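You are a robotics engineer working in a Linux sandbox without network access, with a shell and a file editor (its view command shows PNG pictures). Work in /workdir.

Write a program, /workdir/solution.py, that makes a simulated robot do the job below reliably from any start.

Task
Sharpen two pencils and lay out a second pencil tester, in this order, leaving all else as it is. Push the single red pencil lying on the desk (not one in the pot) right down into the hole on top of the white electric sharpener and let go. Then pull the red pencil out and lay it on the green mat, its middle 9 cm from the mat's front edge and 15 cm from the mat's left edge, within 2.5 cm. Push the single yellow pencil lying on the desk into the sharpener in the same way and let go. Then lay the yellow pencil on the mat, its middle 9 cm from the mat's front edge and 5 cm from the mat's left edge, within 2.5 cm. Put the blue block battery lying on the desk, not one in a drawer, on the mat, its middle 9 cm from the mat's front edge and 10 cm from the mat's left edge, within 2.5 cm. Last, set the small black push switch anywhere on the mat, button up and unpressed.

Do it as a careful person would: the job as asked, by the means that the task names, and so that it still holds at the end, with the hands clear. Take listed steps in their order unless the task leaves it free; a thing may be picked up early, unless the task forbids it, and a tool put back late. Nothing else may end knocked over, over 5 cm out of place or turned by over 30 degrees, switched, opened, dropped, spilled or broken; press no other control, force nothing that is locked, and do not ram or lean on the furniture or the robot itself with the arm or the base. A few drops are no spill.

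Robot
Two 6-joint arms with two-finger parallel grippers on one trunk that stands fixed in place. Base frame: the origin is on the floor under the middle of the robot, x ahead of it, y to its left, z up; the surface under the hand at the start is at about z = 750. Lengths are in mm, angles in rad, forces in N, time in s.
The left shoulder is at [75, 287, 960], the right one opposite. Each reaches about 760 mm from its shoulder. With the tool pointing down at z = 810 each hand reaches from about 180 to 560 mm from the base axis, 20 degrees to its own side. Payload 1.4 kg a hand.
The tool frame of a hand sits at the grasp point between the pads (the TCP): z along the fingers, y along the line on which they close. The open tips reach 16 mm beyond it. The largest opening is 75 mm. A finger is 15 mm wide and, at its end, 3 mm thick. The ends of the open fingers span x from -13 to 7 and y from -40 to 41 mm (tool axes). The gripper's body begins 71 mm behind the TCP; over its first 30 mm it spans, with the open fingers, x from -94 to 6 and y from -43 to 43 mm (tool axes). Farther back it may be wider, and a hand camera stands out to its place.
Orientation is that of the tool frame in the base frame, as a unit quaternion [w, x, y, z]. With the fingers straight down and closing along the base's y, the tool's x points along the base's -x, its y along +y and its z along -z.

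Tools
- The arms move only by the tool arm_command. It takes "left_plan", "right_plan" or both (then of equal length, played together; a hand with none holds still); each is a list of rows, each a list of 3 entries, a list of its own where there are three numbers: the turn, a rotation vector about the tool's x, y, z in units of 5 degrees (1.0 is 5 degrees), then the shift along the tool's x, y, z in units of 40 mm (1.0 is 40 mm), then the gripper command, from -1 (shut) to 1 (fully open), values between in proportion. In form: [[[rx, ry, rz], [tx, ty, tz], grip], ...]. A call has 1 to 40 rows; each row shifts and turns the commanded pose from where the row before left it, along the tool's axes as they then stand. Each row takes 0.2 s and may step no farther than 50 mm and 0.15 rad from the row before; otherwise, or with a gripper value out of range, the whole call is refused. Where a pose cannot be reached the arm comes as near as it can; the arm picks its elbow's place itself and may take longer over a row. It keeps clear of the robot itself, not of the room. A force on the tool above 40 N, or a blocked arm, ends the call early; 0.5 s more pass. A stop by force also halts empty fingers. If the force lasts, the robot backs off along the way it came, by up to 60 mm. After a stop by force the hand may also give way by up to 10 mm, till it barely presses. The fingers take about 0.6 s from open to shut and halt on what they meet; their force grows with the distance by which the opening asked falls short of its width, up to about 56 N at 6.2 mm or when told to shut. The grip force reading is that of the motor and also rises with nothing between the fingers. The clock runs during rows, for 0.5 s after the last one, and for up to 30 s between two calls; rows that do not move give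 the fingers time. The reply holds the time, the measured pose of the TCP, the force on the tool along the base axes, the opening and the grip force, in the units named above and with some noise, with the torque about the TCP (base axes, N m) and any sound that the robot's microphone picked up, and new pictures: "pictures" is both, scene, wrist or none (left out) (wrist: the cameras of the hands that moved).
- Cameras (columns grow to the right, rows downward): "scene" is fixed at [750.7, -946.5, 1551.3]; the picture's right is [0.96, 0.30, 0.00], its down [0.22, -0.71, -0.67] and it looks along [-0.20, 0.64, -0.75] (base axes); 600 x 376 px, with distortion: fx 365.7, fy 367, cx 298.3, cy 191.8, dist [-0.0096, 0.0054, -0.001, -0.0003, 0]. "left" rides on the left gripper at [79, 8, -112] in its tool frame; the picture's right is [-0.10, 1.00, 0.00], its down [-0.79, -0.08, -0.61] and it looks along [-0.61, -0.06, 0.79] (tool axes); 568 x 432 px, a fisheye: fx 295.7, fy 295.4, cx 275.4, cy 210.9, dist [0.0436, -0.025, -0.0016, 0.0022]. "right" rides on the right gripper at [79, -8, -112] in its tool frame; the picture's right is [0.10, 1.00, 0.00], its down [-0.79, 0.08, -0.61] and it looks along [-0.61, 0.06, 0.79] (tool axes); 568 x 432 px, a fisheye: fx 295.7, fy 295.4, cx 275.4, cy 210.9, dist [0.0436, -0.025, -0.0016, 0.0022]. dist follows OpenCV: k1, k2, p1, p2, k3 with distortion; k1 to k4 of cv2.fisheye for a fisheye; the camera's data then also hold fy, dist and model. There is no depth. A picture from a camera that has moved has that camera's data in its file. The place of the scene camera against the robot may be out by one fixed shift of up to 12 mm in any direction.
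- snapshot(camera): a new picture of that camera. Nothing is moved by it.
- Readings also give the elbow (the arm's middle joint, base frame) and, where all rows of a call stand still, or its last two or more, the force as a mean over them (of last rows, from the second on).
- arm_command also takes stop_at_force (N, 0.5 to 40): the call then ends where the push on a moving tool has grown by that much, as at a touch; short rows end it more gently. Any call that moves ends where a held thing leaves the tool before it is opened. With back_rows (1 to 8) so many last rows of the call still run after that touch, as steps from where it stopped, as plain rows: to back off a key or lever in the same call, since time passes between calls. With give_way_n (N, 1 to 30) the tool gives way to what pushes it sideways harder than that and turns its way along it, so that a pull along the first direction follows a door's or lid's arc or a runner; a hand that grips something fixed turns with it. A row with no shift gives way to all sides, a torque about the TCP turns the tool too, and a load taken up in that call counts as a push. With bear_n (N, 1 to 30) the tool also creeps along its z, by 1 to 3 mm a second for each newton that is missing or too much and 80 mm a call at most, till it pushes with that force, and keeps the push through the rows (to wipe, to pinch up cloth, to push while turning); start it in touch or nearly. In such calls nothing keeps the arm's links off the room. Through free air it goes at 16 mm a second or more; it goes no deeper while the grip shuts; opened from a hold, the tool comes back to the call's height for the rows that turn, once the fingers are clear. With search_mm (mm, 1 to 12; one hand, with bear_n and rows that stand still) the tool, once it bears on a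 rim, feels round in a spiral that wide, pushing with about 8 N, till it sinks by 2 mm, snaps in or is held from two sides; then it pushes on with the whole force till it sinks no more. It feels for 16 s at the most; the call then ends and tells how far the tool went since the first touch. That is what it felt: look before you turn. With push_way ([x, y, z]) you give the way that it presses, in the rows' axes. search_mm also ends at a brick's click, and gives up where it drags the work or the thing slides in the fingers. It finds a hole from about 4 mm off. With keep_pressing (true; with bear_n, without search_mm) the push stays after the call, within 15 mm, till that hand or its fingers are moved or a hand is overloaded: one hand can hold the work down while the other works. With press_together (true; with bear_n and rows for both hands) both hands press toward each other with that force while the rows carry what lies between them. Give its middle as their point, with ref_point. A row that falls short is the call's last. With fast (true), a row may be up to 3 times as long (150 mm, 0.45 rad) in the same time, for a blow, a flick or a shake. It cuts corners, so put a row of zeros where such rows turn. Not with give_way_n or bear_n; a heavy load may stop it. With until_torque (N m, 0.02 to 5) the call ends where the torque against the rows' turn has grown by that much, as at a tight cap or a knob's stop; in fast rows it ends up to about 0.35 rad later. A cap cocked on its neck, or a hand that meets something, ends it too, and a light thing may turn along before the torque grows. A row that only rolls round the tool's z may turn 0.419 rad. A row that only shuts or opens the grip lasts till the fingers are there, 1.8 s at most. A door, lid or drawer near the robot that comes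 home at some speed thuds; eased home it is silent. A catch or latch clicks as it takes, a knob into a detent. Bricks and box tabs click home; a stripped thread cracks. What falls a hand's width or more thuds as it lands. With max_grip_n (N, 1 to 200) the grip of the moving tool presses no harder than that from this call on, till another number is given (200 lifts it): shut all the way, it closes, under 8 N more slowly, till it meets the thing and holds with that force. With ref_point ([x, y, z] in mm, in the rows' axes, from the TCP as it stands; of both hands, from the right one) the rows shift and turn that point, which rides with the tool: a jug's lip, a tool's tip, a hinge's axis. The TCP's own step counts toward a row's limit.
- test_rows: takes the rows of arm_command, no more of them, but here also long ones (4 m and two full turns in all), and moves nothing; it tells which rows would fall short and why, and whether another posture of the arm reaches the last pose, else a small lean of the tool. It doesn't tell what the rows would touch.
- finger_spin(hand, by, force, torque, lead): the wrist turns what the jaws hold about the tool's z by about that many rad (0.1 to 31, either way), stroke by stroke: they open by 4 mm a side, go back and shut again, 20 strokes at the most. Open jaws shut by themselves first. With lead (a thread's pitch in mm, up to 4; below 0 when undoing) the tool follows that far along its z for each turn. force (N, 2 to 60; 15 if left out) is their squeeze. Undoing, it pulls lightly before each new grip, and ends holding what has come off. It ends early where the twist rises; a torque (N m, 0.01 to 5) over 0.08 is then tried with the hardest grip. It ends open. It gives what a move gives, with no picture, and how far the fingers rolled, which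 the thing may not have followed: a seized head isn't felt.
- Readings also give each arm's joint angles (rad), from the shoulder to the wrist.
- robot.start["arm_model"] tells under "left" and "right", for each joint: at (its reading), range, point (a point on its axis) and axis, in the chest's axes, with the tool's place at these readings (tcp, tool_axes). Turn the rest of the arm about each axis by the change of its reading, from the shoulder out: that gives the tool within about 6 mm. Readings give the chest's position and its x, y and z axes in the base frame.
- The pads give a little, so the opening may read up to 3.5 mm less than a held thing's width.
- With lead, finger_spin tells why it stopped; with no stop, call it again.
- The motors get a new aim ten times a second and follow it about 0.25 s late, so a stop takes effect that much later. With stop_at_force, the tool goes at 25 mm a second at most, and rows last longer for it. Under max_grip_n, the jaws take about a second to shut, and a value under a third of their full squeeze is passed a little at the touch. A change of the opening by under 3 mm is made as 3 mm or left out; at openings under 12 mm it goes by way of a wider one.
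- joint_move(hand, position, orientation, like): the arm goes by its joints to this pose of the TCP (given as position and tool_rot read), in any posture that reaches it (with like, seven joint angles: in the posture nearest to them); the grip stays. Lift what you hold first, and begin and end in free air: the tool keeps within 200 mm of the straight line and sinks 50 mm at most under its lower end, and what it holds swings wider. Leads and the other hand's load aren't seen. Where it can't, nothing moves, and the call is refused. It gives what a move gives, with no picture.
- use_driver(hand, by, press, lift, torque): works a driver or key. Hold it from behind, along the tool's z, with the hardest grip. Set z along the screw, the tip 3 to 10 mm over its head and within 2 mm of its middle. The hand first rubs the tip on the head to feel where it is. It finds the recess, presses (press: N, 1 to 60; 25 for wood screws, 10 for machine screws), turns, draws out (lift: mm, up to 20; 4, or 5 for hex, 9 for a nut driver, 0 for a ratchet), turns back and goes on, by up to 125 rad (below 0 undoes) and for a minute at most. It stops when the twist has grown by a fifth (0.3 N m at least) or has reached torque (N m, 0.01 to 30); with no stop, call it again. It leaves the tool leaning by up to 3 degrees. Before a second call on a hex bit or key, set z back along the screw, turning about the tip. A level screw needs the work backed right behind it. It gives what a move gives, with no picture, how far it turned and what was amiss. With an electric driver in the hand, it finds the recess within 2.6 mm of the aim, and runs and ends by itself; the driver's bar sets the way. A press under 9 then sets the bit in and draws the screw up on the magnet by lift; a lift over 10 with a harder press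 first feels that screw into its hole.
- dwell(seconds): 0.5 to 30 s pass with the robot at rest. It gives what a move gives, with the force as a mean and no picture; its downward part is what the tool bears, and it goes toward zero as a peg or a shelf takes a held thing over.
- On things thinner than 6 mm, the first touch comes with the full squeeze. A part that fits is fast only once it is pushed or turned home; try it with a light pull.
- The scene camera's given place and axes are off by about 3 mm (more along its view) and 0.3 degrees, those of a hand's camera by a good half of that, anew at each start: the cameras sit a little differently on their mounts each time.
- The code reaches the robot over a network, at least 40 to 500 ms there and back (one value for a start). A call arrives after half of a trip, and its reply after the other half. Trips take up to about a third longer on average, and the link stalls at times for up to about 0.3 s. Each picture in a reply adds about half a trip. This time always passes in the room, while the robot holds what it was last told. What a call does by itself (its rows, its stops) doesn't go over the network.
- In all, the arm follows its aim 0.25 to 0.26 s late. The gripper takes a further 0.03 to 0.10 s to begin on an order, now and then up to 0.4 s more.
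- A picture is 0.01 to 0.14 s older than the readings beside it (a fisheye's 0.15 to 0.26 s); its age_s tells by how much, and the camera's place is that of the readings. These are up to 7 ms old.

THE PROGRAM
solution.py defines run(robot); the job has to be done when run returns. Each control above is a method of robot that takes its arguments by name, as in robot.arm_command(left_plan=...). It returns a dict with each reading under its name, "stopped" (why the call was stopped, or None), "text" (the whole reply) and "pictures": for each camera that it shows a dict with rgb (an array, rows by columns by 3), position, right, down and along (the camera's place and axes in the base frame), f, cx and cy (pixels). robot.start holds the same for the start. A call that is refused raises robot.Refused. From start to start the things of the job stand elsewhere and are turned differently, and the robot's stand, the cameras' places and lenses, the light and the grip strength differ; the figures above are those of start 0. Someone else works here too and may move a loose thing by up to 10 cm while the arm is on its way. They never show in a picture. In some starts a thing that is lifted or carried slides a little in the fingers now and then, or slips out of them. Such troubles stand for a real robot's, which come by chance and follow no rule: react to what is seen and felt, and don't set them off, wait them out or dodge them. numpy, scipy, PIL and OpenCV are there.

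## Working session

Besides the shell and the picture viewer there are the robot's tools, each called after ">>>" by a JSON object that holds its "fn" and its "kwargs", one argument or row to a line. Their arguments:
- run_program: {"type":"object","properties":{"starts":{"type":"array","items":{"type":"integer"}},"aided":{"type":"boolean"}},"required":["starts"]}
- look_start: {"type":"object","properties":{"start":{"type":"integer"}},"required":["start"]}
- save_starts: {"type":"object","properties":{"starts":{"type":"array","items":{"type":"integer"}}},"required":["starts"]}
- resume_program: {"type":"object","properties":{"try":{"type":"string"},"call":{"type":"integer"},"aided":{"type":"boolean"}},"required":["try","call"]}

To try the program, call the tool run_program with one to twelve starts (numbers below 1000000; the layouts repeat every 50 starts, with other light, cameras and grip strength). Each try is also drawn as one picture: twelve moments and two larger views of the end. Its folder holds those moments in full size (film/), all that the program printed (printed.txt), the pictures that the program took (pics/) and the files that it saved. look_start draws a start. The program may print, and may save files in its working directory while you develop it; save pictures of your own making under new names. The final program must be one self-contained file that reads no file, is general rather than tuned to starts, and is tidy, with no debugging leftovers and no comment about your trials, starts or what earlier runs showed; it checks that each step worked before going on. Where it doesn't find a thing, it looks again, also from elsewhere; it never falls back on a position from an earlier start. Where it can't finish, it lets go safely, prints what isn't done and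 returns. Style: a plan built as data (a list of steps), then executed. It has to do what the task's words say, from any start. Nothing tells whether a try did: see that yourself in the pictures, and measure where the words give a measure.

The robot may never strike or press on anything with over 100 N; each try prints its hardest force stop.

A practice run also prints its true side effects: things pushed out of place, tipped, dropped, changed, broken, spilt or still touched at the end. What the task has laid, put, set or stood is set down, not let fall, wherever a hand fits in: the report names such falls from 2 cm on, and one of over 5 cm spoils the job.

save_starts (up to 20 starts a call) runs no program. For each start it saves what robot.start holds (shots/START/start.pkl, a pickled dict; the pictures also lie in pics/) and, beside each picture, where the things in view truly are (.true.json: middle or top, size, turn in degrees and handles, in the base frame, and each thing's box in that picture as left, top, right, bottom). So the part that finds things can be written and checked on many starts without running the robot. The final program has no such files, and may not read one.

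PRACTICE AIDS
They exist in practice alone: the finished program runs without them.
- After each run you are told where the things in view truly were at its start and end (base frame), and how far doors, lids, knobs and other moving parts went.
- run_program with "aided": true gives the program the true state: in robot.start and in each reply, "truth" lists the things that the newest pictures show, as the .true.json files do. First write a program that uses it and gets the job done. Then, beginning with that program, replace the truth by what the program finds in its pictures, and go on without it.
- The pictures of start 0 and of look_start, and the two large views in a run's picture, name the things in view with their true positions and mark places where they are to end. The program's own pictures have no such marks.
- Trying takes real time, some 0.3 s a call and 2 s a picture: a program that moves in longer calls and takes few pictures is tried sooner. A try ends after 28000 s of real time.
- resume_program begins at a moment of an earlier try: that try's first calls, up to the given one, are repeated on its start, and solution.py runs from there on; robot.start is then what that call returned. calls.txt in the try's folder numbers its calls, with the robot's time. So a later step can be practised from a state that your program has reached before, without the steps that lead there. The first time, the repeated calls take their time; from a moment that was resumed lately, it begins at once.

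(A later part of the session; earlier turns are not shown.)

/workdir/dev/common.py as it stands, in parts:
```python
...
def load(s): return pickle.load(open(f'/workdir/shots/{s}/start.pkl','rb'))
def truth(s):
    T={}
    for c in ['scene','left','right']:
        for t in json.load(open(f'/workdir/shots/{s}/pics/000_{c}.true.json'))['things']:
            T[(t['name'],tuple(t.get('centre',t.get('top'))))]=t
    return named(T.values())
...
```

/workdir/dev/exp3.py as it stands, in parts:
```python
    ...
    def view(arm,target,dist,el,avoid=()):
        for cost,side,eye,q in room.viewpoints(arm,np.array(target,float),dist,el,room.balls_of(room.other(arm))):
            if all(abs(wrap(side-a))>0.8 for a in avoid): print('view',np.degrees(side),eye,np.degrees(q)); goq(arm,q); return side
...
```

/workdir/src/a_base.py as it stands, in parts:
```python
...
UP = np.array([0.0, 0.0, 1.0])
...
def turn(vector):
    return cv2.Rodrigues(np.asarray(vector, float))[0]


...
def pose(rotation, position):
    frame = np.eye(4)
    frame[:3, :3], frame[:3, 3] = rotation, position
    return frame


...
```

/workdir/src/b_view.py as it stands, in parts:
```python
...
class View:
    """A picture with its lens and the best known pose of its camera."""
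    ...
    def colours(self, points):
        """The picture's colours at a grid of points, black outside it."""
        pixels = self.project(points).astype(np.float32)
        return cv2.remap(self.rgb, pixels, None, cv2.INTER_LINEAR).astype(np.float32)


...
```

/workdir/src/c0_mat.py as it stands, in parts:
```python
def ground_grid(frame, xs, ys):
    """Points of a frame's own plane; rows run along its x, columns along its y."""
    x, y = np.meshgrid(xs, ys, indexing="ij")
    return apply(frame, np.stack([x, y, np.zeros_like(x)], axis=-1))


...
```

```bash
cd /workdir; cat src/e_room.py dev/exp3.py dev/common.py dev/mock.py dev/pics.py
```

```text
# ---------------------------------------------------------------- room to move

# Balls (x, y, z, radius) that cover a finger, y counted from its pad, and the rest of the hand.
FINGER_BALLS = np.array([[0, 2, 9, 7], [-8, 6, -16, 17], [-20, 8, -48, 27]], float)
HAND_BALLS = np.array([[-70, 22, -78, 26], [-70, -22, -78, 26], [-18, 22, -86, 26], [-18, -22, -86, 26],
                       [-44, 0, -125, 42], [40, 0, -120, 12], [84, 0, -119, 24]], float)
BEAM = ([-80, -425, 798], [162, 425, 854])
MAST_PLACE, MAST_RADIUS = np.array([-45.0, 0.0]), 45.0
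# In the mat's frame: the back of the desk with cabinet and lamp, and the glassware on the left.
KEEP_OUT = [([235, -2000, -100], [2000, 2000, 2000]), ([-120, 465, -100], [2000, 2000, 200])]
SAFE_SLACK = 0.1


def arm_balls(arm, q, opening):
    """Balls over the hand and wrist, and balls over the two long links."""
    (shoulder, elbow, pitch, wrist), _ = arm.chain(q)
    tool = arm.true_pose(q)
    finger = FINGER_BALLS + [0, opening / 2, 0, 0]
    hand = np.vstack([finger, finger * [1, -1, 1, 1], HAND_BALLS])
    outward = unit(np.cross(wrist - pitch, level(arm.sign * q[0] + np.pi / 2)))
    joints = [[*wrist, 45], [*(wrist + 55 * outward), 40], [*pitch, 48]]
    links = [[*(a + part * (b - a)), 48] for a, b in ((shoulder, elbow), (elbow, pitch))
             for part in (0, 0.25, 0.5, 0.75)]
    return np.vstack([np.c_[apply(tool, hand[:, :3]), hand[:, 3]], joints]), np.array(links)


def ball_gap(a, b):
    return (np.linalg.norm(a[:, None, :3] - b[None, :, :3], axis=2) - a[:, None, 3] - b[None, :, 3]).min()


def sight_gap(eye, target, balls):
    """How far the balls stay from a line of sight."""
    return ball_gap(np.c_[np.linspace(eye, target, 14), np.zeros(14)], balls)


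class Room:
    """What an arm has to keep clear of, and ways round it."""

    def __init__(self, mat, arms):
        self.mat, self.arms, self.hole = mat, arms, None
        self.dice = np.random.default_rng(0)

    def other(self, arm):
        return next(a for a in self.arms if a is not arm)

    def balls_of(self, arm, q=None, opening=None):
        q, opening = arm.joints() if q is None else q, arm.opening if opening is None else opening
        return np.vstack([*arm_balls(arm, q, opening), np.c_[apply(arm.true_pose(q), arm.load), np.full(len(arm.load), 6)]])

    def clearance(self, arm, q, others=None, opening=None, floor=MAT_Z, load=()):
        """The least gap between the arm and anything else; fingers may come down to the desk."""
        hand, links = arm_balls(arm, q, arm.opening if opening is None else opening)
        if len(load):
            hand = np.vstack([hand, np.c_[apply(arm.true_pose(q), load), np.full(len(load), 6)]])
        at, radius = hand[:, :3], hand[:, 3]
        gaps = [box_distance(at, *BEAM), np.linalg.norm(at[:, :2] - MAST_PLACE, axis=1) - MAST_RADIUS]
        gaps += [box_distance(undo(self.mat, at), *box) for box in KEEP_OUT]
        if self.hole is not None:
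            out = np.linalg.norm(at[:, :2] - self.hole[:2], axis=1)
            gaps += [box_distance(np.c_[out, at[:, 2]], [-99, 0], [58, HOLE_Z - 40]),
                     box_distance(np.c_[out, at[:, 2]], [-99, 0], [20, HOLE_Z - 16]) - 16]
        low = at[:, 2] - radius - floor
        least = min((np.min(gaps, axis=0) - radius).min(), (low if floor > MAT_Z else low[6:]).min(),
                    ball_gap(hand[:13], links[:4]))
        return least if others is None else min(least, ball_gap(np.vstack([hand, links]), others) - 15)

    def way(self, arm, goal, floor):
        """Joint vectors that lead to the goal through free air, or None."""
        others, start = self.balls_of(self.other(arm)), arm.joints()

        def gap(q):
            return self.clearance(arm, q, others, floor=floor, load=arm.load)

        def free(a, b):
            needed = min(15, gap(start) - 1, gap(goal) - 1)
            steps = np.linspace(a, b, int(abs(b - a).max() / 0.08) + 3)[1:]
            return all(gap(q) > needed for q in self.dice.permutation(steps))

        if free(start, goal):
            return [goal]
        for spread in np.linspace(0.1, 0.8, 250):
            via = (start + goal) / 2 + spread * self.dice.normal(size=6)
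            if arm.slack(via) > SAFE_SLACK and gap(via) > 15 and free(start, via) and free(via, goal):
                return [via, goal]
        return None

    def viewpoints(self, arm, target, distance, elevation, others):
        """Postures from which the hand's camera sees the target above its fingers, the best first."""
        found, now = [], arm.joints()
        for side, up, far, roll in itertools.product(
                np.radians(np.arange(0, 360, 15)), np.radians(elevation + np.array([-12, 0, 15])),
                distance * np.array([1, 1.25, 1.55, 1.9]), np.radians(np.arange(0, 360, 45))):
            back = np.cos(up) * level(side) + np.sin(up) * UP
            under = unit(np.cross(back, np.cross(level(side), UP)))
            rotation = np.c_[under, np.cross(-back, under), -back] @ turn(UP * roll) @ turn([0, 0.3, 0])
            eye = target + far * back
            q = arm.inverse(pose_with(rotation, arm.mount[:3, 3], eye))
            if arm.slack(q) > 2 * SAFE_SLACK:
                cost = 2 * far / distance + abs(up - np.radians(elevation)) + 0.15 * abs(q - now).max()
                found.append((cost + 0.5 * max(0, 0.5 - arm.slack(q)), side, eye, q - arm.errors[:6]))
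        for cost, side, eye, q in sorted(found, key=lambda entry: entry[0]):
            if (sight_gap(eye, target, others) > 8
                    and self.clearance(arm, q, others, FULL_OPENING, floor=MAT_Z + 50) > 15):
                yield cost, side, eye, q


import pickle
def named(ts):
    o={}
    for t in ts:
        n=t['name']
        if n.endswith('pencil') and 'glued' not in n and t['size'][0]<155: o['red' if t['size'][0]<145 else 'yellow']=t
        elif n=='craft mat': o['mat']=t
        elif n=='sharpener hole': o['hole']=t
        elif n=='push switch': o['switch']=t
        elif n=='electric pencil sharpener': o['sharp']=t
        elif n=='block battery' and t['tilt']>45: o['battery']=t
    return o
def run(robot):
    np.set_printoptions(suppress=True,linewidth=200,precision=1)
    rd=dict(robot.start); A={h:Arm(robot,h,rd) for h in('left','right')}; L,R=A['left'],A['right']; log=[]
    T=named(robot.start['truth']); a=np.radians(T['mat']['yaw']+90); M=pose(turn(UP*a),np.r_[T['mat']['centre'][:2],753]-225*level(a)+300*level(a+np.pi/2))
    def look(arm,tag=''):
        r=robot.snapshot(camera=arm.side); v=View(r['pictures'][arm.side]); v.pose=arm.true_pose()@arm.mount
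        f=fit_to_mat(v,M,len(arm.sightings)<2); t=named(r['truth'])
        if f:
            d=difference(v.pose,f[0]); print(tag,arm.side,'pred err',d[0],np.degrees(d[1]),f[1][:3]); arm.learn(*f)
        else: print(tag,arm.side,'no fit')
        log.append(dict(tag=tag,side=arm.side,pic=r['pictures'][arm.side],q=arm.joints(),fit=f,pred=v.pose,truth=r['truth'])); pickle.dump(log,open('log.pkl','wb'))
        return t
    def show(t,*n): print('   ',[(k,t[k]['centre'],t[k]['yaw'],t[k]['tilt']) for k in n if k in t])
    def aimed(cam,target,roll,arm):
        z=unit(np.array(target,float)-cam); d=turn([0,-0.3,0])@UP
        x=unit(np.cross(np.cross(z,level(roll)),z)); Rm=np.c_[x,np.cross(z,x),z]@turn([0,0.3,0])
        return pose_with(Rm,arm.mount[:3,3],np.array(cam,float))
    room=Room(M,[L,R]); room.hole=np.r_[T['hole']['top'][:2],847.]
    def goq(arm,q):
        w=room.way(arm,q,MAT_Z+35); print('way',len(w),room.clearance(arm,q)); arm.follow(w,rest=1)
    def go(arm,B): 
        q=arm.joints_for(B); assert arm.slack(q)>0,np.degrees(q); goq(arm,q)
    def view(arm,target,dist,el,avoid=()):
        for cost,side,eye,q in room.viewpoints(arm,np.array(target,float),dist,el,room.balls_of(room.other(arm))):
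            if all(abs(wrap(side-a))>0.8 for a in avoid): print('view',np.degrees(side),eye,np.degrees(q)); goq(arm,q); return side
    down=turn([0,np.pi,0])
    go(L,pose(down,[260,330,1000]))
    av=[]
    for k in range(3): av.append(view(R,[500,-90,753],280,60,av)); look(R,'cal')
    go(R,pose(down,[260,-330,1000]))
    av=[]
    for k in range(3): av.append(view(L,[500,-90,753],280,60,av)); look(L,'cal')
    hole=np.r_[T['hole']['top'][:2],847.]
    for name,sg,al,az,length,goal in(('red',-1,15,-80,138,(90,-150)),('yellow',1,0,-30,150,(90,-50))):
        p=T[name]; t=level(np.radians(p['yaw'])); al=np.radians(al); c=np.r_[p['centre'][:2],750.]+t*(length/2-80)
        def frame(t,z0): 
            z=np.cos(al)*z0+np.sin(al)*t; x=sg*(np.cos(al)*t-np.sin(al)*z0); return np.c_[x,np.cross(z,x),z]
        G=pose_with(frame(t,-UP),FINGERTIP,c)
        L.opening=75; go(L,shifted(G,UP*130)); L.glide(shifted(G,UP*60),rest=1); look(L,'hover')
        L.opening=22; L.glide(shifted(G,UP*14)); print('settle',L.settle(shifted(G,UP*14),within=(1.5,1.5,3)),rd['time']); look(L,'low')
        for dz in(3,0,-3,-6):
            L.glide(shifted(G,UP*dz),step=6,rest=2); print('down',dz,apply(L.true_pose(),FINGERTIP)-c,rd['left_mean force'])
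        L.glide(shifted(G,UP*0),step=6,rest=2); print('down',apply(L.true_pose(),FINGERTIP)-c,rd['left_mean force'])
        L.set_opening(0); print('width',L.width(),rd['left_finger_force']); show(look(L,'shut'),name)
        L.glide(shifted(G,UP*60),rest=1); tr=look(L,'lifted'); show(tr,name); print('width',L.width())
        H=L.true_pose(); mid=undo(H,np.array(tr[name]['centre'])+[0,0,.5]); axis=G[:3,:3].T@t; tip=mid+axis*length/2; print('in hand',mid,tip)
        L.glide(shifted(G,UP*200))
        I=pose_with(frame(-UP,level(np.radians(az))),tip,hole)
        go(L,shifted(I,UP*70)); L.glide(shifted(I,UP*20)); print('settle',L.settle(shifted(I,UP*20),tip),rd['time']); look(L,'above')
        a1=view(R,hole+UP*15,220,38); show(look(R,'obsA'),name)
        view(R,hole+UP*15,220,38,[a1]); tr=look(R,'obsB'); show(tr,name)
        H=L.true_pose(); print('pred mid',apply(H,mid)); tip=undo(H,np.array(tr[name]['centre']))+axis*length/2; print('tip',tip)
        I=pose_with(I[:3,:3],tip,hole)
        print('settle',L.settle(shifted(I,UP*5),tip,within=(1,1,2),tries=8),rd['time']); show(look(R,'near'),name)
        for dz in(-2,-9,-16,-24,-31,-37,-42,-47):
            L.glide(shifted(I,UP*dz),step=4,rest=2); print('in',dz,apply(L.true_pose(),tip)-hole,rd['left_mean force'],[l for l in rd['text'].split('\n') if 'sound' in l or 'hear' in l])
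            if dz==-9: show(look(R,'in'),name,'sharp')
        show(look(R,'bottom'),name,'sharp'); B=L.true_pose()
        L.glide(B); L.set_opening(40); print(rd['text'][-300:]); L.glide(B@pose(np.eye(3),[0,0,-25])); rd.update(robot.dwell(seconds=3)); print(rd['text'][-300:])
        show(look(R,'free'),name,'sharp'); look(L,'free')
        L.glide(B); L.settle(B); L.set_opening(0); print('width',L.width())
        for dz in(10,20,30,45,70):
            L.glide(shifted(B,UP*dz),step=6,rest=2); print('out',dz,apply(L.true_pose(),tip)-hole,rd['left_mean force'])
        tr=look(R,'out'); show(tr,name,'sharp'); mid=undo(L.true_pose(),np.array(tr[name]['centre'])); print('in hand',mid)
        go(R,pose(down,[260,-330,1000])); L.glide(shifted(B,UP*110))
        P=pose_with(frame(level(0 if sg<0 else np.pi),-UP),mid,apply(M,[*goal,3.5]))
        go(L,shifted(P,UP*200)); L.glide(shifted(P,UP*15)); L.settle(shifted(P,UP*15),within=(3,3,3)); look(L,'preput')
        L.glide(P,step=5,rest=2); print('put',apply(L.true_pose(),mid),rd['left_mean force']); L.set_opening(24); L.glide(shifted(P,UP*80)); L.set_opening(75); show(look(L,'laid'),name)
        L.glide(shifted(P,UP*160))
    for name in('battery','switch'):
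        p=T[name]; G=pose_with(down,FINGERTIP,np.r_[p['centre'][:2],750.])
        go(L,shifted(G,UP*130)); L.glide(shifted(G,UP*50),rest=1); look(L,name)
        L.glide(shifted(G,UP*130))
import json,pickle,numpy as np,cv2,os
from scipy.spatial.transform import Rotation as Rot
def load(s): return pickle.load(open(f'/workdir/shots/{s}/start.pkl','rb'))
def truth(s):
    T={}
    for c in ['scene','left','right']:
        for t in json.load(open(f'/workdir/shots/{s}/pics/000_{c}.true.json'))['things']:
            T[(t['name'],tuple(t.get('centre',t.get('top'))))]=t
    return named(T.values())
def named(ts):
    o={}
    for t in ts:
        n=t['name']
        if n=='blunt pencil' or (n.endswith('pencil') and t['size'][0] in (138,150)): o['red' if t['size'][0]<145 else 'yellow']=t
        elif n=='craft mat': o['mat']=t
        elif n=='sharpener hole': o['hole']=t
        elif n=='push switch': o['switch']=t
        elif n=='block battery' and (t['tilt']>45 or 'battery' not in o): o['battery']=t
        elif n=='electric pencil sharpener': o['sharpener']=t
    return o
def camR(p):
    R=np.array([p['right'],p['down'],p['along']],float).T
    u,_,vt=np.linalg.svd(R); return u@vt
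def project(p,X,R=None,t=None):
    R=camR(p) if R is None else R; t=np.array(p['position']) if t is None else t
    c=(np.atleast_2d(X)-t)@R
    k=p['dist']
    if p['model']=='fisheye':
        r=np.hypot(c[:,0],c[:,1])+1e-9; th=np.arctan2(r,c[:,2]); t2=th*th
        d=th*(1+t2*(k[0]+t2*(k[1]+t2*(k[2]+t2*k[3]))))/r
        x,y=c[:,0]*d,c[:,1]*d
    else:
        a,b=c[:,0]/c[:,2],c[:,1]/c[:,2]; r2=a*a+b*b
        g=1+r2*(k[0]+r2*(k[1]+r2*k[4]))
        x=a*g+2*k[2]*a*b+k[3]*(r2+2*a*a); y=b*g+k[2]*(r2+2*b*b)+2*k[3]*a*b
    return np.c_[p['f']*x+p['cx'],p['fy']*y+p['cy']]
def box(t,z=None):
    c=np.array(t['centre'],float);a=np.radians(t['yaw']);sx,sy,sz=t['size']
    if t.get('tilt',0)==90 and 'battery' in t['name']: sy,sz=sz,sy
    u=np.array([np.cos(a),np.sin(a),0]);v=np.array([-np.sin(a),np.cos(a),0])
    c[2]=t['foot_top_z'][1]
    P=[c+u*sx/2*i+v*sy/2*j for i,j in[(-1,-1),(1,-1),(1,1),(-1,1),(-1,-1)]]
    return np.vstack([np.linspace(P[i],P[i+1],40) for i in range(4)])
import sys,time,importlib.util; sys.path.insert(0,'/workdir/dev')
import common, numpy as np
from scipy.spatial.transform import Rotation
spec=importlib.util.spec_from_file_location('sol','/workdir/solution.py');S=importlib.util.module_from_spec(spec);spec.loader.exec_module(S)
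class Mock:
    class Refused(Exception): pass
    def __init__(s,n):
        s.start=common.load(n); s.start['truth']=list(common.truth(n).values()); s.rd={k:v for k,v in s.start.items() if k not in('pictures','arm_model')}
        s.A={h:S.Arm(s,h,s.rd) for h in('left','right')}; s.T={h:a.read_pose() for h,a in s.A.items()}; s.calls=0
    def arm_command(s,left_plan=None,right_plan=None,**k):
        s.calls+=1
        for h,pl in(('left',left_plan),('right',right_plan)):
            for r,t,g in pl or []:
                assert np.linalg.norm(r)*np.radians(5)<.15 and np.linalg.norm(t)*40<50
                s.T[h]=s.T[h]@S.pose(S.turn(np.radians(5)*np.array(r)),40*np.array(t)); s.rd['time']+=.2; s.rd[h+'_gripper_width']=max((g+1)*37.5,6)
            x,y,z,w=Rotation.from_matrix(s.T[h][:3,:3]).as_quat(); s.rd[h+'_position']=list(s.T[h][:3,3]); s.rd[h+'_tool_rot']=[w,x,y,z]
            s.rd[h+'_joint angles']=list(np.insert(s.A[h].inverse(s.T[h]),2,0)); s.rd[h+'_mean force']=[0,0,0]
        return dict(s.rd)
    def dwell(s,seconds): return dict(s.rd)
    def snapshot(s,camera):
        p=dict(s.start['pictures'][camera]); p['rgb']=p['rgb']*0
        return dict(pictures={camera:p},truth=s.start['truth'],stopped=None)
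if __name__=='__main__':
    import os; os.chdir('/tmp'); t=time.time(); m=Mock(int(sys.argv[1])); S.run(m); print('calls',m.calls,'cpu',time.time()-t)
import sys,pickle,cv2,numpy as np
L=pickle.load(open(sys.argv[1]+'/log.pkl','rb'))
sel=[int(a) for a in sys.argv[2:]] or range(len(L))
ims=[]
for i in sel:
    im=L[i]['pic']['rgb'].copy(); im=cv2.resize(im,(568,432)) if im.shape[0]!=432 else im
    cv2.putText(im,f"{i} {L[i]['side']} {L[i]['tag']}",(5,20),0,.7,(255,255,0),2); ims.append(im)
while len(ims)%3: ims.append(ims[0]*0)
cv2.imwrite('/workdir/dev/m.png',np.vstack([np.hstack(ims[i:i+3]) for i in range(0,len(ims),3)])[:,:,::-1])
```

```bash
cd /workdir; python3 dev/pics.py runs/007_start0 6 7 8 9 10 11 12 13 14 15 16 17; cat dev/t3.py; cat runs/007_start0/printed.txt | cut -c1-250 | head -80
```

```text
import sys,time,warnings; sys.path.insert(0,'/workdir/dev')
import common,pickle
exec(''.join(open(f'/workdir/src/{n}.py').read() for n in('a_base','b_view','c0_mat')))
np.set_printoptions(suppress=True,linewidth=200,precision=1)
out={};E=[]
for s in range(50):
    d=common.load(s);T=common.truth(s);a=np.radians(T['mat']['yaw']+90); M=pose(turn(UP*a),np.r_[T['mat']['centre'][:2],753]-225*level(a)+300*level(a+np.pi/2))
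    F=find_mat(View(d['pictures']['scene']));sh,tw=difference(M,F);E.append([*sh[:2],np.degrees(tw[2])]);o=''
    for h in('left','right'):
        v=View(d['pictures'][h]);f=fit_to_mat(v,F,True)
        if f:
            P=M@np.linalg.inv(F)@f[0];out[s,h]=P;dd=difference(v.pose,P);o+=f' {h[0]} {dd[0]} {np.degrees(dd[1])}'
        else: o+=f' {h[0]} NONE'
    if 'NONE' in o or s<6: print(s,np.array(E[-1]),o)
E=np.array(E);print(E.mean(0),E.std(0),abs(E).max(0))
D=np.array([np.r_[difference(View(common.load(s)['pictures'][h]).pose,P)] for (s,h),P in out.items()]);print(len(D),D[:,:3].std(0),abs(D[:,:3]).max(0),np.degrees(D[:,3:].std(0)),np.degrees(abs(D[:,3:]).max(0)))
pickle.dump(out,open('/workdir/dev/poses.pkl','wb'))
crops={k:[] for k in('switch','battery','red','yellow')}
for (s,h),P in out.items():
    v=View(common.load(s)['pictures'][h]);v.pose=P;T=common.truth(s)
    for k in crops:
        t=T[k];fr=pose(turn(UP*np.radians(t['yaw'])),np.r_[t['centre'][:2],t['foot_top_z'][1]-(3 if k!='battery' else 0)])
        if k in('red','yellow'): c=v.colours(ground_grid(fr,np.arange(-90,90,.75),np.arange(-12,12,.75)))
        else: c=v.colours(ground_grid(fr,np.arange(-36,36,.75),np.arange(-36,36,.75)))
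        if (c.max(2)<40).mean()<.3: crops[k].append(c)
W=1728
def tile(cs,n):
    cs=cs[:n]; per=W//cs[0].shape[1]; cs=cs+[cs[0]*0]*(-len(cs)%per); return np.vstack([np.hstack(cs[i:i+per]) for i in range(0,len(cs),per)])
cv2.imwrite('/workdir/dev/m.png',np.vstack([tile(crops['switch'],72),tile(crops['battery'],54),tile(crops['red'],54),tile(crops['yellow'],54)])[:,:,::-1])
way 1 44.19473618657172
view 210.00000000000003 [ 378.8 -160.   995.5] [13.4 36.7 76.5 53.3 73.4 27.2]
way 1 92.10111922792396
cal right pred err [  3.9 -15.2   1.7] [-0.   1.2  4.3] [0.2 0.2 0.2]
view 270.0 [ 500.  -230.   995.5] [-6.3 52.1 76.  56.7 44.5 84.9]
way 1 72.14416247406655
cal right pred err [1.7 3.4 2.1] [ 0.4 -0.4  0.3] [0.2 0.2 0.2]
view 150.0 [378.8 -20.  995.5] [ 26.1  21.1 100.1  36.1  98.2 101.2]
way 1 159.71046134689453
cal right pred err [-1.9  2.4 -1.4] [-0.1  0.2  0.2] [0.2 0.2 0.3]
way 1 49.09022026292348
view 119.99999999999999 [430.   31.2 995.5] [ 49.8  48.5  58.2  53.9  98.8 -53.5]
way 1 169.56532270126675
cal left pred err [ 2.9 -2.6 -1. ] [ 0.9 -1.3 -2. ] [0.2 0.2 0.3]
view 195.0 [ 364.8 -126.2  995.5] [ 67.3  56.5  67.5  48.6 135.8 -98.7]
way 1 79.91650118015012
cal left pred err [ 3.8  0.8 -1.4] [0.3 0.1 0.3] [0.2 0.3 0.2]
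cal left pred err [ 0.2  0.  -0. ] [ 0. -0.  0.] [0.2 0.3 0.2]
way 1 123.35078622490192
hover left pred err [-3.1 -0.8  0. ] [ 0.2 -0.3 -0. ] [0.4 0.5 0.5]
settle True 39.0
low left pred err [ 2.7  0.9 -0.2] [-0.1  0.1 -0.1] [0.9 1.  0.7]
down 3 [-0.2  1.3  2.1] [0.35, 0.15, 2.02]
down 0 [-0.9  0.5 -0.6] [-1.31, 1.87, 2.74]
down -3 [-0.7  0.5 -0.7] [-3.13, 4.3, 3.18]
down -6 [-0.8  0.5 -1.1] [-1.71, 3.06, 6.37]
down [-0.6  1.5 -0.7] [-3.02, 3.96, 2.13]
width 6.5 55.5
shut left pred err [ 3.   0.1 -0.5] [-0.1  0.2 -0.4] [1.9 1.2 1.1]
    [('red', [349.0, -32.0, 754.0], 0.0, 0)]
lifted left pred err [ 0.2  0.9 -0.8] [ 0.  -0.  -0.2] [1.  0.8 0.9]
    [('red', [347.0, -29.0, 810.0], 0.0, 0)]
width 6.5
in hand [-11.7   0.1  14.5] [-78.3   0.1  32.4]
way 1 74.49932146606255
settle True 58.9
above left pred err [-1.1  0.9 -0.5] [0.1 0.3 0.1] [0.6 0.5 0.7]
view 239.99999999999997 [403.3  19.9 997.4] [28.9 50.5 65.7 21.2 51.2 70.2]
way 1 70.22494661199028
obsA right pred err [ 1.2 -2.3 -2.4] [-0.3  0.   0. ] [0.4 0.8 0.9]
    [('red', [488.0, 170.0, 933.0], 172.0, 90)]
view 180.0 [ 273.3  170.  1031.3] [ 55.9  34.2  68.7  39.5 114.8  92.4]
way 2 123.7922941759461
obsB right pred err [-2.1  1.9 -2.4] [-0.2 -0.   0.2] [0.8 0.6 0.9]
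    [('red', [488.0, 170.0, 934.0], -78.0, 90)]
pred mid [488.8 170.3 935.2]
tip [-79.4   0.9  32.9]
settle True 69.5
near right pred err [-0.6  0.8 -0.8] [-0.   0.   0.1] [0.8 0.6 0.9]
    [('red', [489.0, 170.0, 923.0], -99.0, 90)]
in -2 [ 0.1  0.8 -3.8] [-0.52, 0.77, 1.78] []
in -9 [ -1.3   0.5 -10.7] [-3.4, -2.38, 1.41] []
in right pred err [-0.8  0.1 -0.4] [ 0.  -0.   0.1] [0.8 0.6 0.9]
    [('red', [488.0, 170.0, 905.0], -175.0, 90), ('sharp', [490.0, 170.0, 798.0], -90.0, 0)]
in -16 [  1.6   0.6 -14.5] [-0.45, 0.69, 1.57] []
in -24 [  0.9   0.8 -23.9] [-0.68, -0.52, 1.59] []
in -31 [  1.1   0.8 -31.5] [-0.8, 1.0, 2.11] []
in -37 [  0.4   0.5 -36.4] [-2.03, -0.56, 1.79] []
in -42 [  1.5  -0.2 -37.1] [-3.93, -0.86, 4.51] []
in -47 [  1.9  -0.8 -37.6] [-2.3, 1.36, 5.97] []
bottom right pred err [-0.5  0.5 -0.2] [-0.1  0.   0. ] [0.8 0.6 0.9]
    [('red', [490.0, 171.0, 879.0], -70.0, 92), ('sharp', [490.0, 170.0, 798.0], -90.0, 0)]
h: 74.9
right_finger_force: 0.0
right_joint angles: [0.981, 0.592, 0.0, 1.199, 0.695, 2.005, 1.614]
right_elbow: [153.0, -160.8, 1178.9]
left joints allow a turn about the tool's z of: [4.014, -0.175]
chest position: [-0.1, -0.0, 960.1]
chest axes: [[1.0, 0.0, 0.0], [0.0, 1.0, 0.0], [0.0, 0.0, 1.0]]
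-3.52, -1.02]
right_torque: [0.03, 0.03, 0.1]
right_gripper_width: 74.9
right_finger_force: 0.0
right_joint angles: [0.981, 0.592, 0.0, 1.197, 0.695, 2.005, 1.614]
right_elbow: [153.0, -160.8, 1178.9]
chest position: [-0.1, -0.0, 960.1]
chest axes: [[1.0, 0.0, 0.0], [0.0, 1.0, 0.0], [0.0, 0.0, 1.0]]
free right pred err [-0.1  0.1  0. ] [-0.   0.   0.1] [0.8 0.6 0.9]
    [('red', [488.0, 173.0, 879.0], -61.0, 95), ('sharp', [490.0, 170.0, 798.0], -90.0, 0)]
free left pred err [-1.5 -1.5 -0.5] [-0.1 -0.2 -0.5] [0.6 0.5 0.7]
```

View /workdir/dev/m.png

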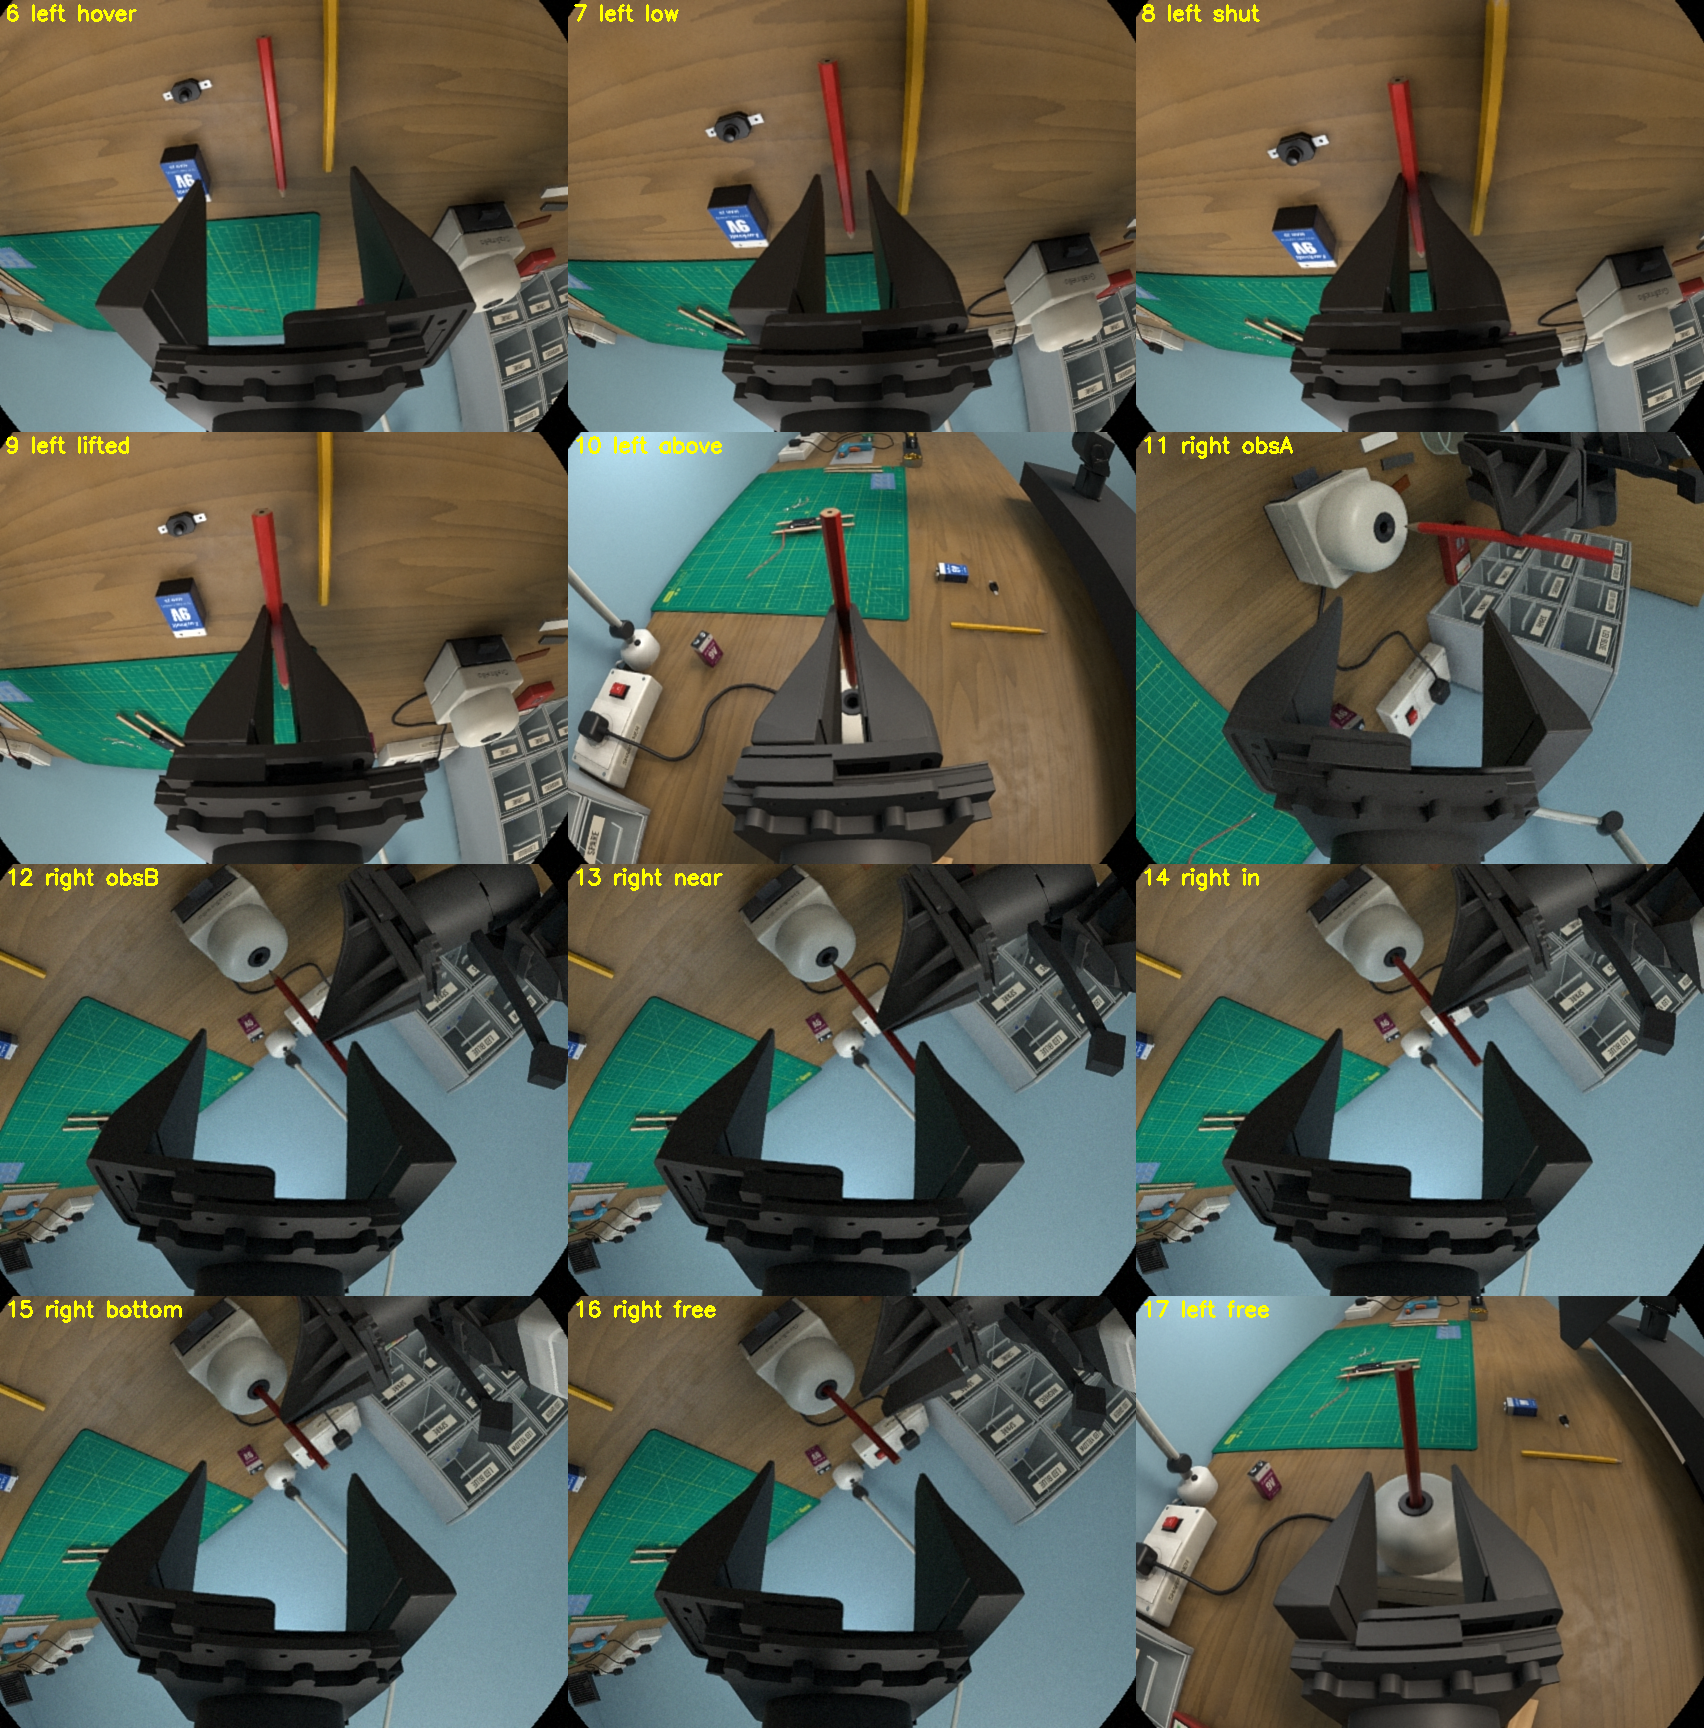

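View /workdir/start0/pics/000_scene.png

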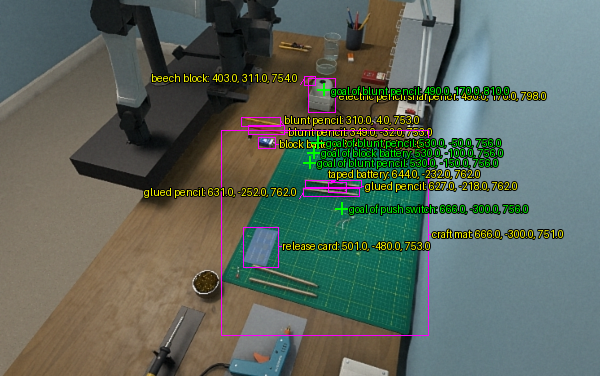

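```bash
cd /workdir; cat > dev/t4.py <<'EOF'
import sys,time; sys.path.insert(0,'/workdir/dev')
import common,pickle
exec(''.join(open(f'/workdir/src/{n}.py').read() for n in('a_base','b_view','c0_mat')))
np.set_printoptions(suppress=True,linewidth=200,precision=2)
P=pickle.load(open('/workdir/dev/poses.pkl','rb'))
print(common.truth(0)['switch'],common.truth(0)['battery'],common.truth(0)['red'],common.truth(0)['sharpener'])
rows={k:[] for k in('red','yellow','battery','switch','wood','mat')}
def feat(c):
    l=np.log(c+8); return np.stack([l[...,0]-l[...,1],l[...,1]-l[...,2],l.mean(-1)],-1)
for (s,h),p in P.items():
    v=View(common.load(s)['pictures'][h]);v.pose=p;T=common.truth(s)
    for k,(a,b,z) in dict(red=(45,2,753.5),yellow=(45,2,753.5),battery=(15,11,768),switch=(6,4,756)).items():
        t=T[k];fr=pose(turn(UP*np.radians(t['yaw'])),np.r_[t['centre'][:2],z])
        c=v.colours(ground_grid(fr,np.arange(-a,a+.1,1),np.arange(-b,b+.1,1))).reshape(-1,3)
        w=v.colours(ground_grid(fr,np.arange(-60,60,2),np.arange(-60,60,2))).reshape(-1,3)
        if (w.max(1)<40).mean()>.25: continue
        w=np.median(feat(w),0); f=np.median(feat(c),0); rows[k].append(np.r_[f,f-w]); rows['wood'].append(np.r_[w,w])
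    t=T['mat'];fr=pose(np.eye(3),np.r_[t['centre'][:2],753]);c=v.colours(ground_grid(fr,np.arange(-200,200,4),np.arange(-200,200,4))).reshape(-1,3)
    c=c[c[:,1]>c[:,0]+20]
    if len(c)>100: f=np.median(feat(c),0); rows['mat'].append(np.r_[f,f])
for k,r in rows.items(): print(k,len(r)); print(np.percentile(r,[0,5,50,95,100],axis=0))
EOF
python3 dev/t4.py
```

```text
{'name': 'push switch', 'centre': [307.0, -82.0, 753.0], 'size': [31.0, 13.0, 6.0], 'yaw': -83.0, 'tilt': 0, 'foot_top_z': [750.0, 756.0], 'box': [378, 98, 401, 110]} {'name': 'block battery', 'centre': [374.0, -100.0, 759.0], 'size': [26.0, 18.0, 49.0], 'yaw': -90.0, 'tilt': 90, 'foot_top_z': [750.0, 767.0], 'box': [349, 129, 381, 167]} {'name': 'blunt pencil', 'centre': [349.0, -32.0, 753.0], 'size': [138.0, 8.0, 7.0], 'yaw': 0.0, 'tilt': 0, 'foot_top_z': [750.0, 757.0], 'box': [390, 89, 436, 181]} {'name': 'electric pencil sharpener', 'centre': [490.0, 170.0, 798.0], 'size': [76.0, 80.0, 97.0], 'yaw': -90.0, 'tilt': 0, 'foot_top_z': [750.0, 847.0], 'box': [442, 211, 508, 280]}
red 85
[[ 0.07 -0.01  3.87 -0.09 -0.26 -0.96]
 [ 0.59  0.02  4.26  0.43 -0.25 -0.34]
 [ 0.87  0.07  4.67  0.67 -0.23 -0.08]
 [ 1.07  0.14  4.96  0.84 -0.2   0.12]
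 [ 1.12  0.2   5.1   0.91 -0.17  0.2 ]]
yellow 85
[[ 0.08  0.43  4.33 -0.08  0.23 -0.02]
 [ 0.13  0.55  4.53 -0.03  0.3   0.05]
 [ 0.22  0.89  4.93  0.04  0.56  0.24]
 [ 0.27  1.23  5.23  0.05  0.85  0.35]
 [ 0.32  1.29  5.28  0.06  0.86  0.41]]
battery 81
[[-0.36 -0.42  3.89 -0.56 -0.77 -1.12]
 [-0.32 -0.39  4.63 -0.5  -0.73  0.05]
 [-0.19 -0.3   4.99 -0.36 -0.57  0.2 ]
 [-0.05 -0.06  5.29 -0.22 -0.27  0.42]
 [-0.   -0.02  5.51 -0.13 -0.14  0.7 ]]
switch 74
[[-0.13 -0.07  3.34 -0.24 -0.38 -1.09]
 [-0.05 -0.06  3.55 -0.21 -0.36 -1.01]
 [ 0.    0.    3.96 -0.18 -0.32 -0.8 ]
 [ 0.07  0.05  4.44 -0.15 -0.27 -0.31]
 [ 0.1   0.1   4.62 -0.14 -0.24 -0.17]]
wood 325
[[0.09 0.12 4.24 0.09 0.12 4.24]
 [0.13 0.21 4.47 0.13 0.21 4.47]
 [0.18 0.31 4.73 0.18 0.31 4.73]
 [0.23 0.39 4.95 0.23 0.39 4.95]
 [0.29 0.45 5.06 0.29 0.45 5.06]]
mat 85
[[-1.82  0.11  4.08 -1.82  0.11  4.08]
 [-1.76  0.14  4.11 -1.76  0.14  4.11]
 [-1.58  0.18  4.32 -1.58  0.18  4.32]
 [-1.4   0.22  4.49 -1.4   0.22  4.49]
 [-1.36  0.23  4.61 -1.36  0.23  4.61]]
```

```bash
cd /workdir; cat > dev/t5.py <<'EOF'
import sys,time; sys.path.insert(0,'/workdir/dev')
import common,pickle
exec(''.join(open(f'/workdir/src/{n}.py').read() for n in('a_base','b_view','c0_mat')))
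L=pickle.load(open('/workdir/runs/007_start0/log.pkl','rb'))
T=common.truth(0)
rows=[]
for i in (0,3,4,6,7):
    v=View(L[i]['pic']);v.pose=L[i]['fit'][0];r=[]
    for k,z in(('red',753.5),('yellow',753.5)):
        t=T[k];fr=pose(turn(UP*np.radians(t['yaw'])),np.r_[t['centre'][:2],z])
        c=v.colours(ground_grid(fr,np.arange(-90,90,.2),np.arange(-12,12,.2))).transpose(1,0,2).copy()
        for x in(-t['size'][0]/2,t['size'][0]/2): c[:15,int((x+90)*5)]=255
        r.append(c)
    r=[np.vstack(r)]
    for k,z in(('switch',754),('battery',767)):
        t=T[k];fr=pose(turn(UP*np.radians(t['yaw'])),np.r_[t['centre'][:2],z])
        r.append(v.colours(ground_grid(fr,np.arange(-40,40,.2),np.arange(-24,24,.2))).transpose(1,0,2))
    rows.append(np.hstack(r))
cv2.imwrite('/workdir/dev/m.png',np.vstack(rows)[:,:,::-1])
EOF
python3 dev/t5.py
```

```text
[ WARN:0@2.610] global loadsave.cpp:1063 imwrite_ Unsupported depth image for selected encoder is fallbacked to CV_8U.
```

View /workdir/dev/m.png

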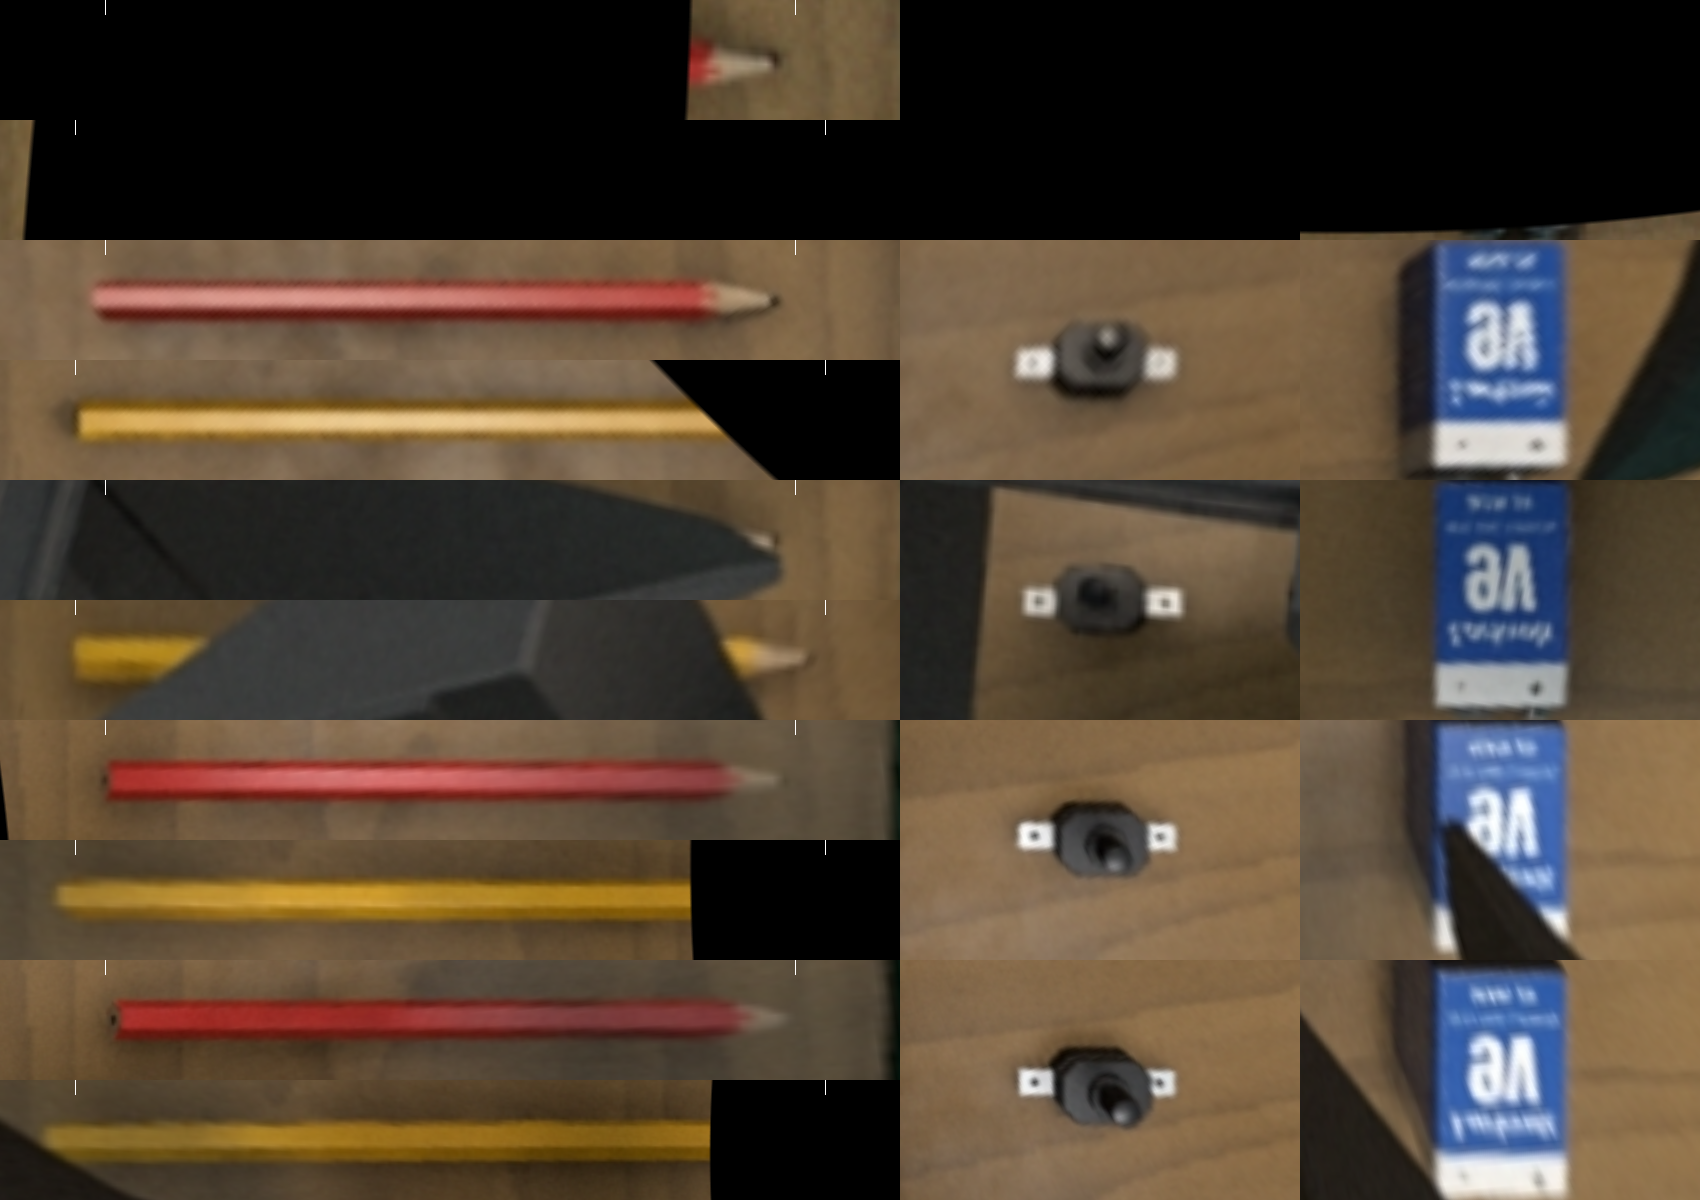

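```bash
cd /workdir; cat > src/c1_find.py <<'EOF'
# ---------------------------------------------------------------- finding things

WOOD_TINT = np.array([0.18, 0.0, -0.32])
CONE = 15.0


def ramp(values, low, high):
    return np.clip((values - low) / (high - low), 0, 1).astype(np.float32)


class Shades:
    """How much each point of a grid looks like a paint, a bare surface or something dark."""

    def __init__(self, view, points, cell):
        logs = np.log(view.colours(points) + 8) - view.cast
        r, g, b = logs.transpose(2, 0, 1)
        light = logs.max(axis=2)
        around = cv2.medianBlur(np.uint8(np.clip(40 * light, 0, 255)), 2 * int(30 / cell) + 1) / 40
        self.logs, self.light = logs, light
        self.dark = ramp(around - light, 0.2, 0.55)
        self.pale = ramp(logs.min(axis=2) - around, -0.3, 0.0) * ramp(r - b, 0.42, 0.25)
        self.grey = ramp(np.hypot(r - g, g - b), 0.28, 0.16)
        self.red = ramp(r - 2 * g + b, 0.1, 0.35) * ramp(r - g, 0.2, 0.35) * ramp(g - b, -0.3, -0.15)
        self.yellow = ramp(np.minimum(r, g) - b, 0.42, 0.6) * ramp(r - g, 0.55, 0.4) * ramp(r - g, -0.1, 0.0)
        self.blue = ramp(b - np.maximum(r, g), 0.12, 0.3)
        wood = ramp(np.hypot(r - g - WOOD_TINT[0], g - b + WOOD_TINT[2]), 0.3, 0.18)
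        self.bare = np.maximum(wood, ramp(g - r, 0.3, 0.5) * ramp(b - g, 0.1, 0.0)) * (1 - self.dark)


def block(x, y, length, width):
    return (abs(x) <= length / 2) & (abs(y) <= width / 2)


def pencil_look(paint, length):
    """Pairs of a layer and the pattern that it should have, for the painted part of a pencil."""
    def layers(shades):
        colour = getattr(shades, paint)
        return [colour - (1 - colour) * ramp(shades.light, 3.7, 4.2) * (1 - 0.7 * shades.grey)]

    def patterns(x, y):
        bar = block(x, y, length - CONE, 6)
        return [(bar, block(x, y, length - CONE + 24, 22) & ~block(x, y, length - CONE, 10) & (bar.any() | True))]

    return layers, patterns, length / 2 + 10


def match(view, plane, look, reach, cell, angles):
    """The score and frame of the best fit of a look on a plane, within reach of the plane's origin."""
    layers, patterns, radius = look
    inner, edge = np.ceil(np.multiply(reach, (1, 1)) / cell).astype(int), int(radius / cell)
    xs, ys = (cell * np.arange(-n - edge, n + edge + 1) for n in inner)
    images = [cv2.GaussianBlur(layer, (0, 0), 1 / cell) for layer in
              layers(Shades(view, ground_grid(plane, xs, ys), cell))]
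    x, y = cell * np.mgrid[-edge:edge + 1, -edge:edge + 1]
    best = (-np.inf, None)
    for angle in angles:
        cos, sin = np.cos(angle), np.sin(angle)
        score = 0
        for image, (inside, outside) in zip(images, patterns(x * cos + y * sin, y * cos - x * sin)):
            kernel = np.float32(inside / inside.sum() - outside / outside.sum())
            score = score + cv2.matchTemplate(image, kernel, cv2.TM_CCORR) / len(images)
        row, col = np.unravel_index(score.argmax(), score.shape)
        if score[row, col] > best[0]:
            best = score[row, col], plane @ pose(turn(UP * angle), [xs[row + edge], ys[col + edge], 0])
    return best
EOF
echo
```

```text
(no output)
```

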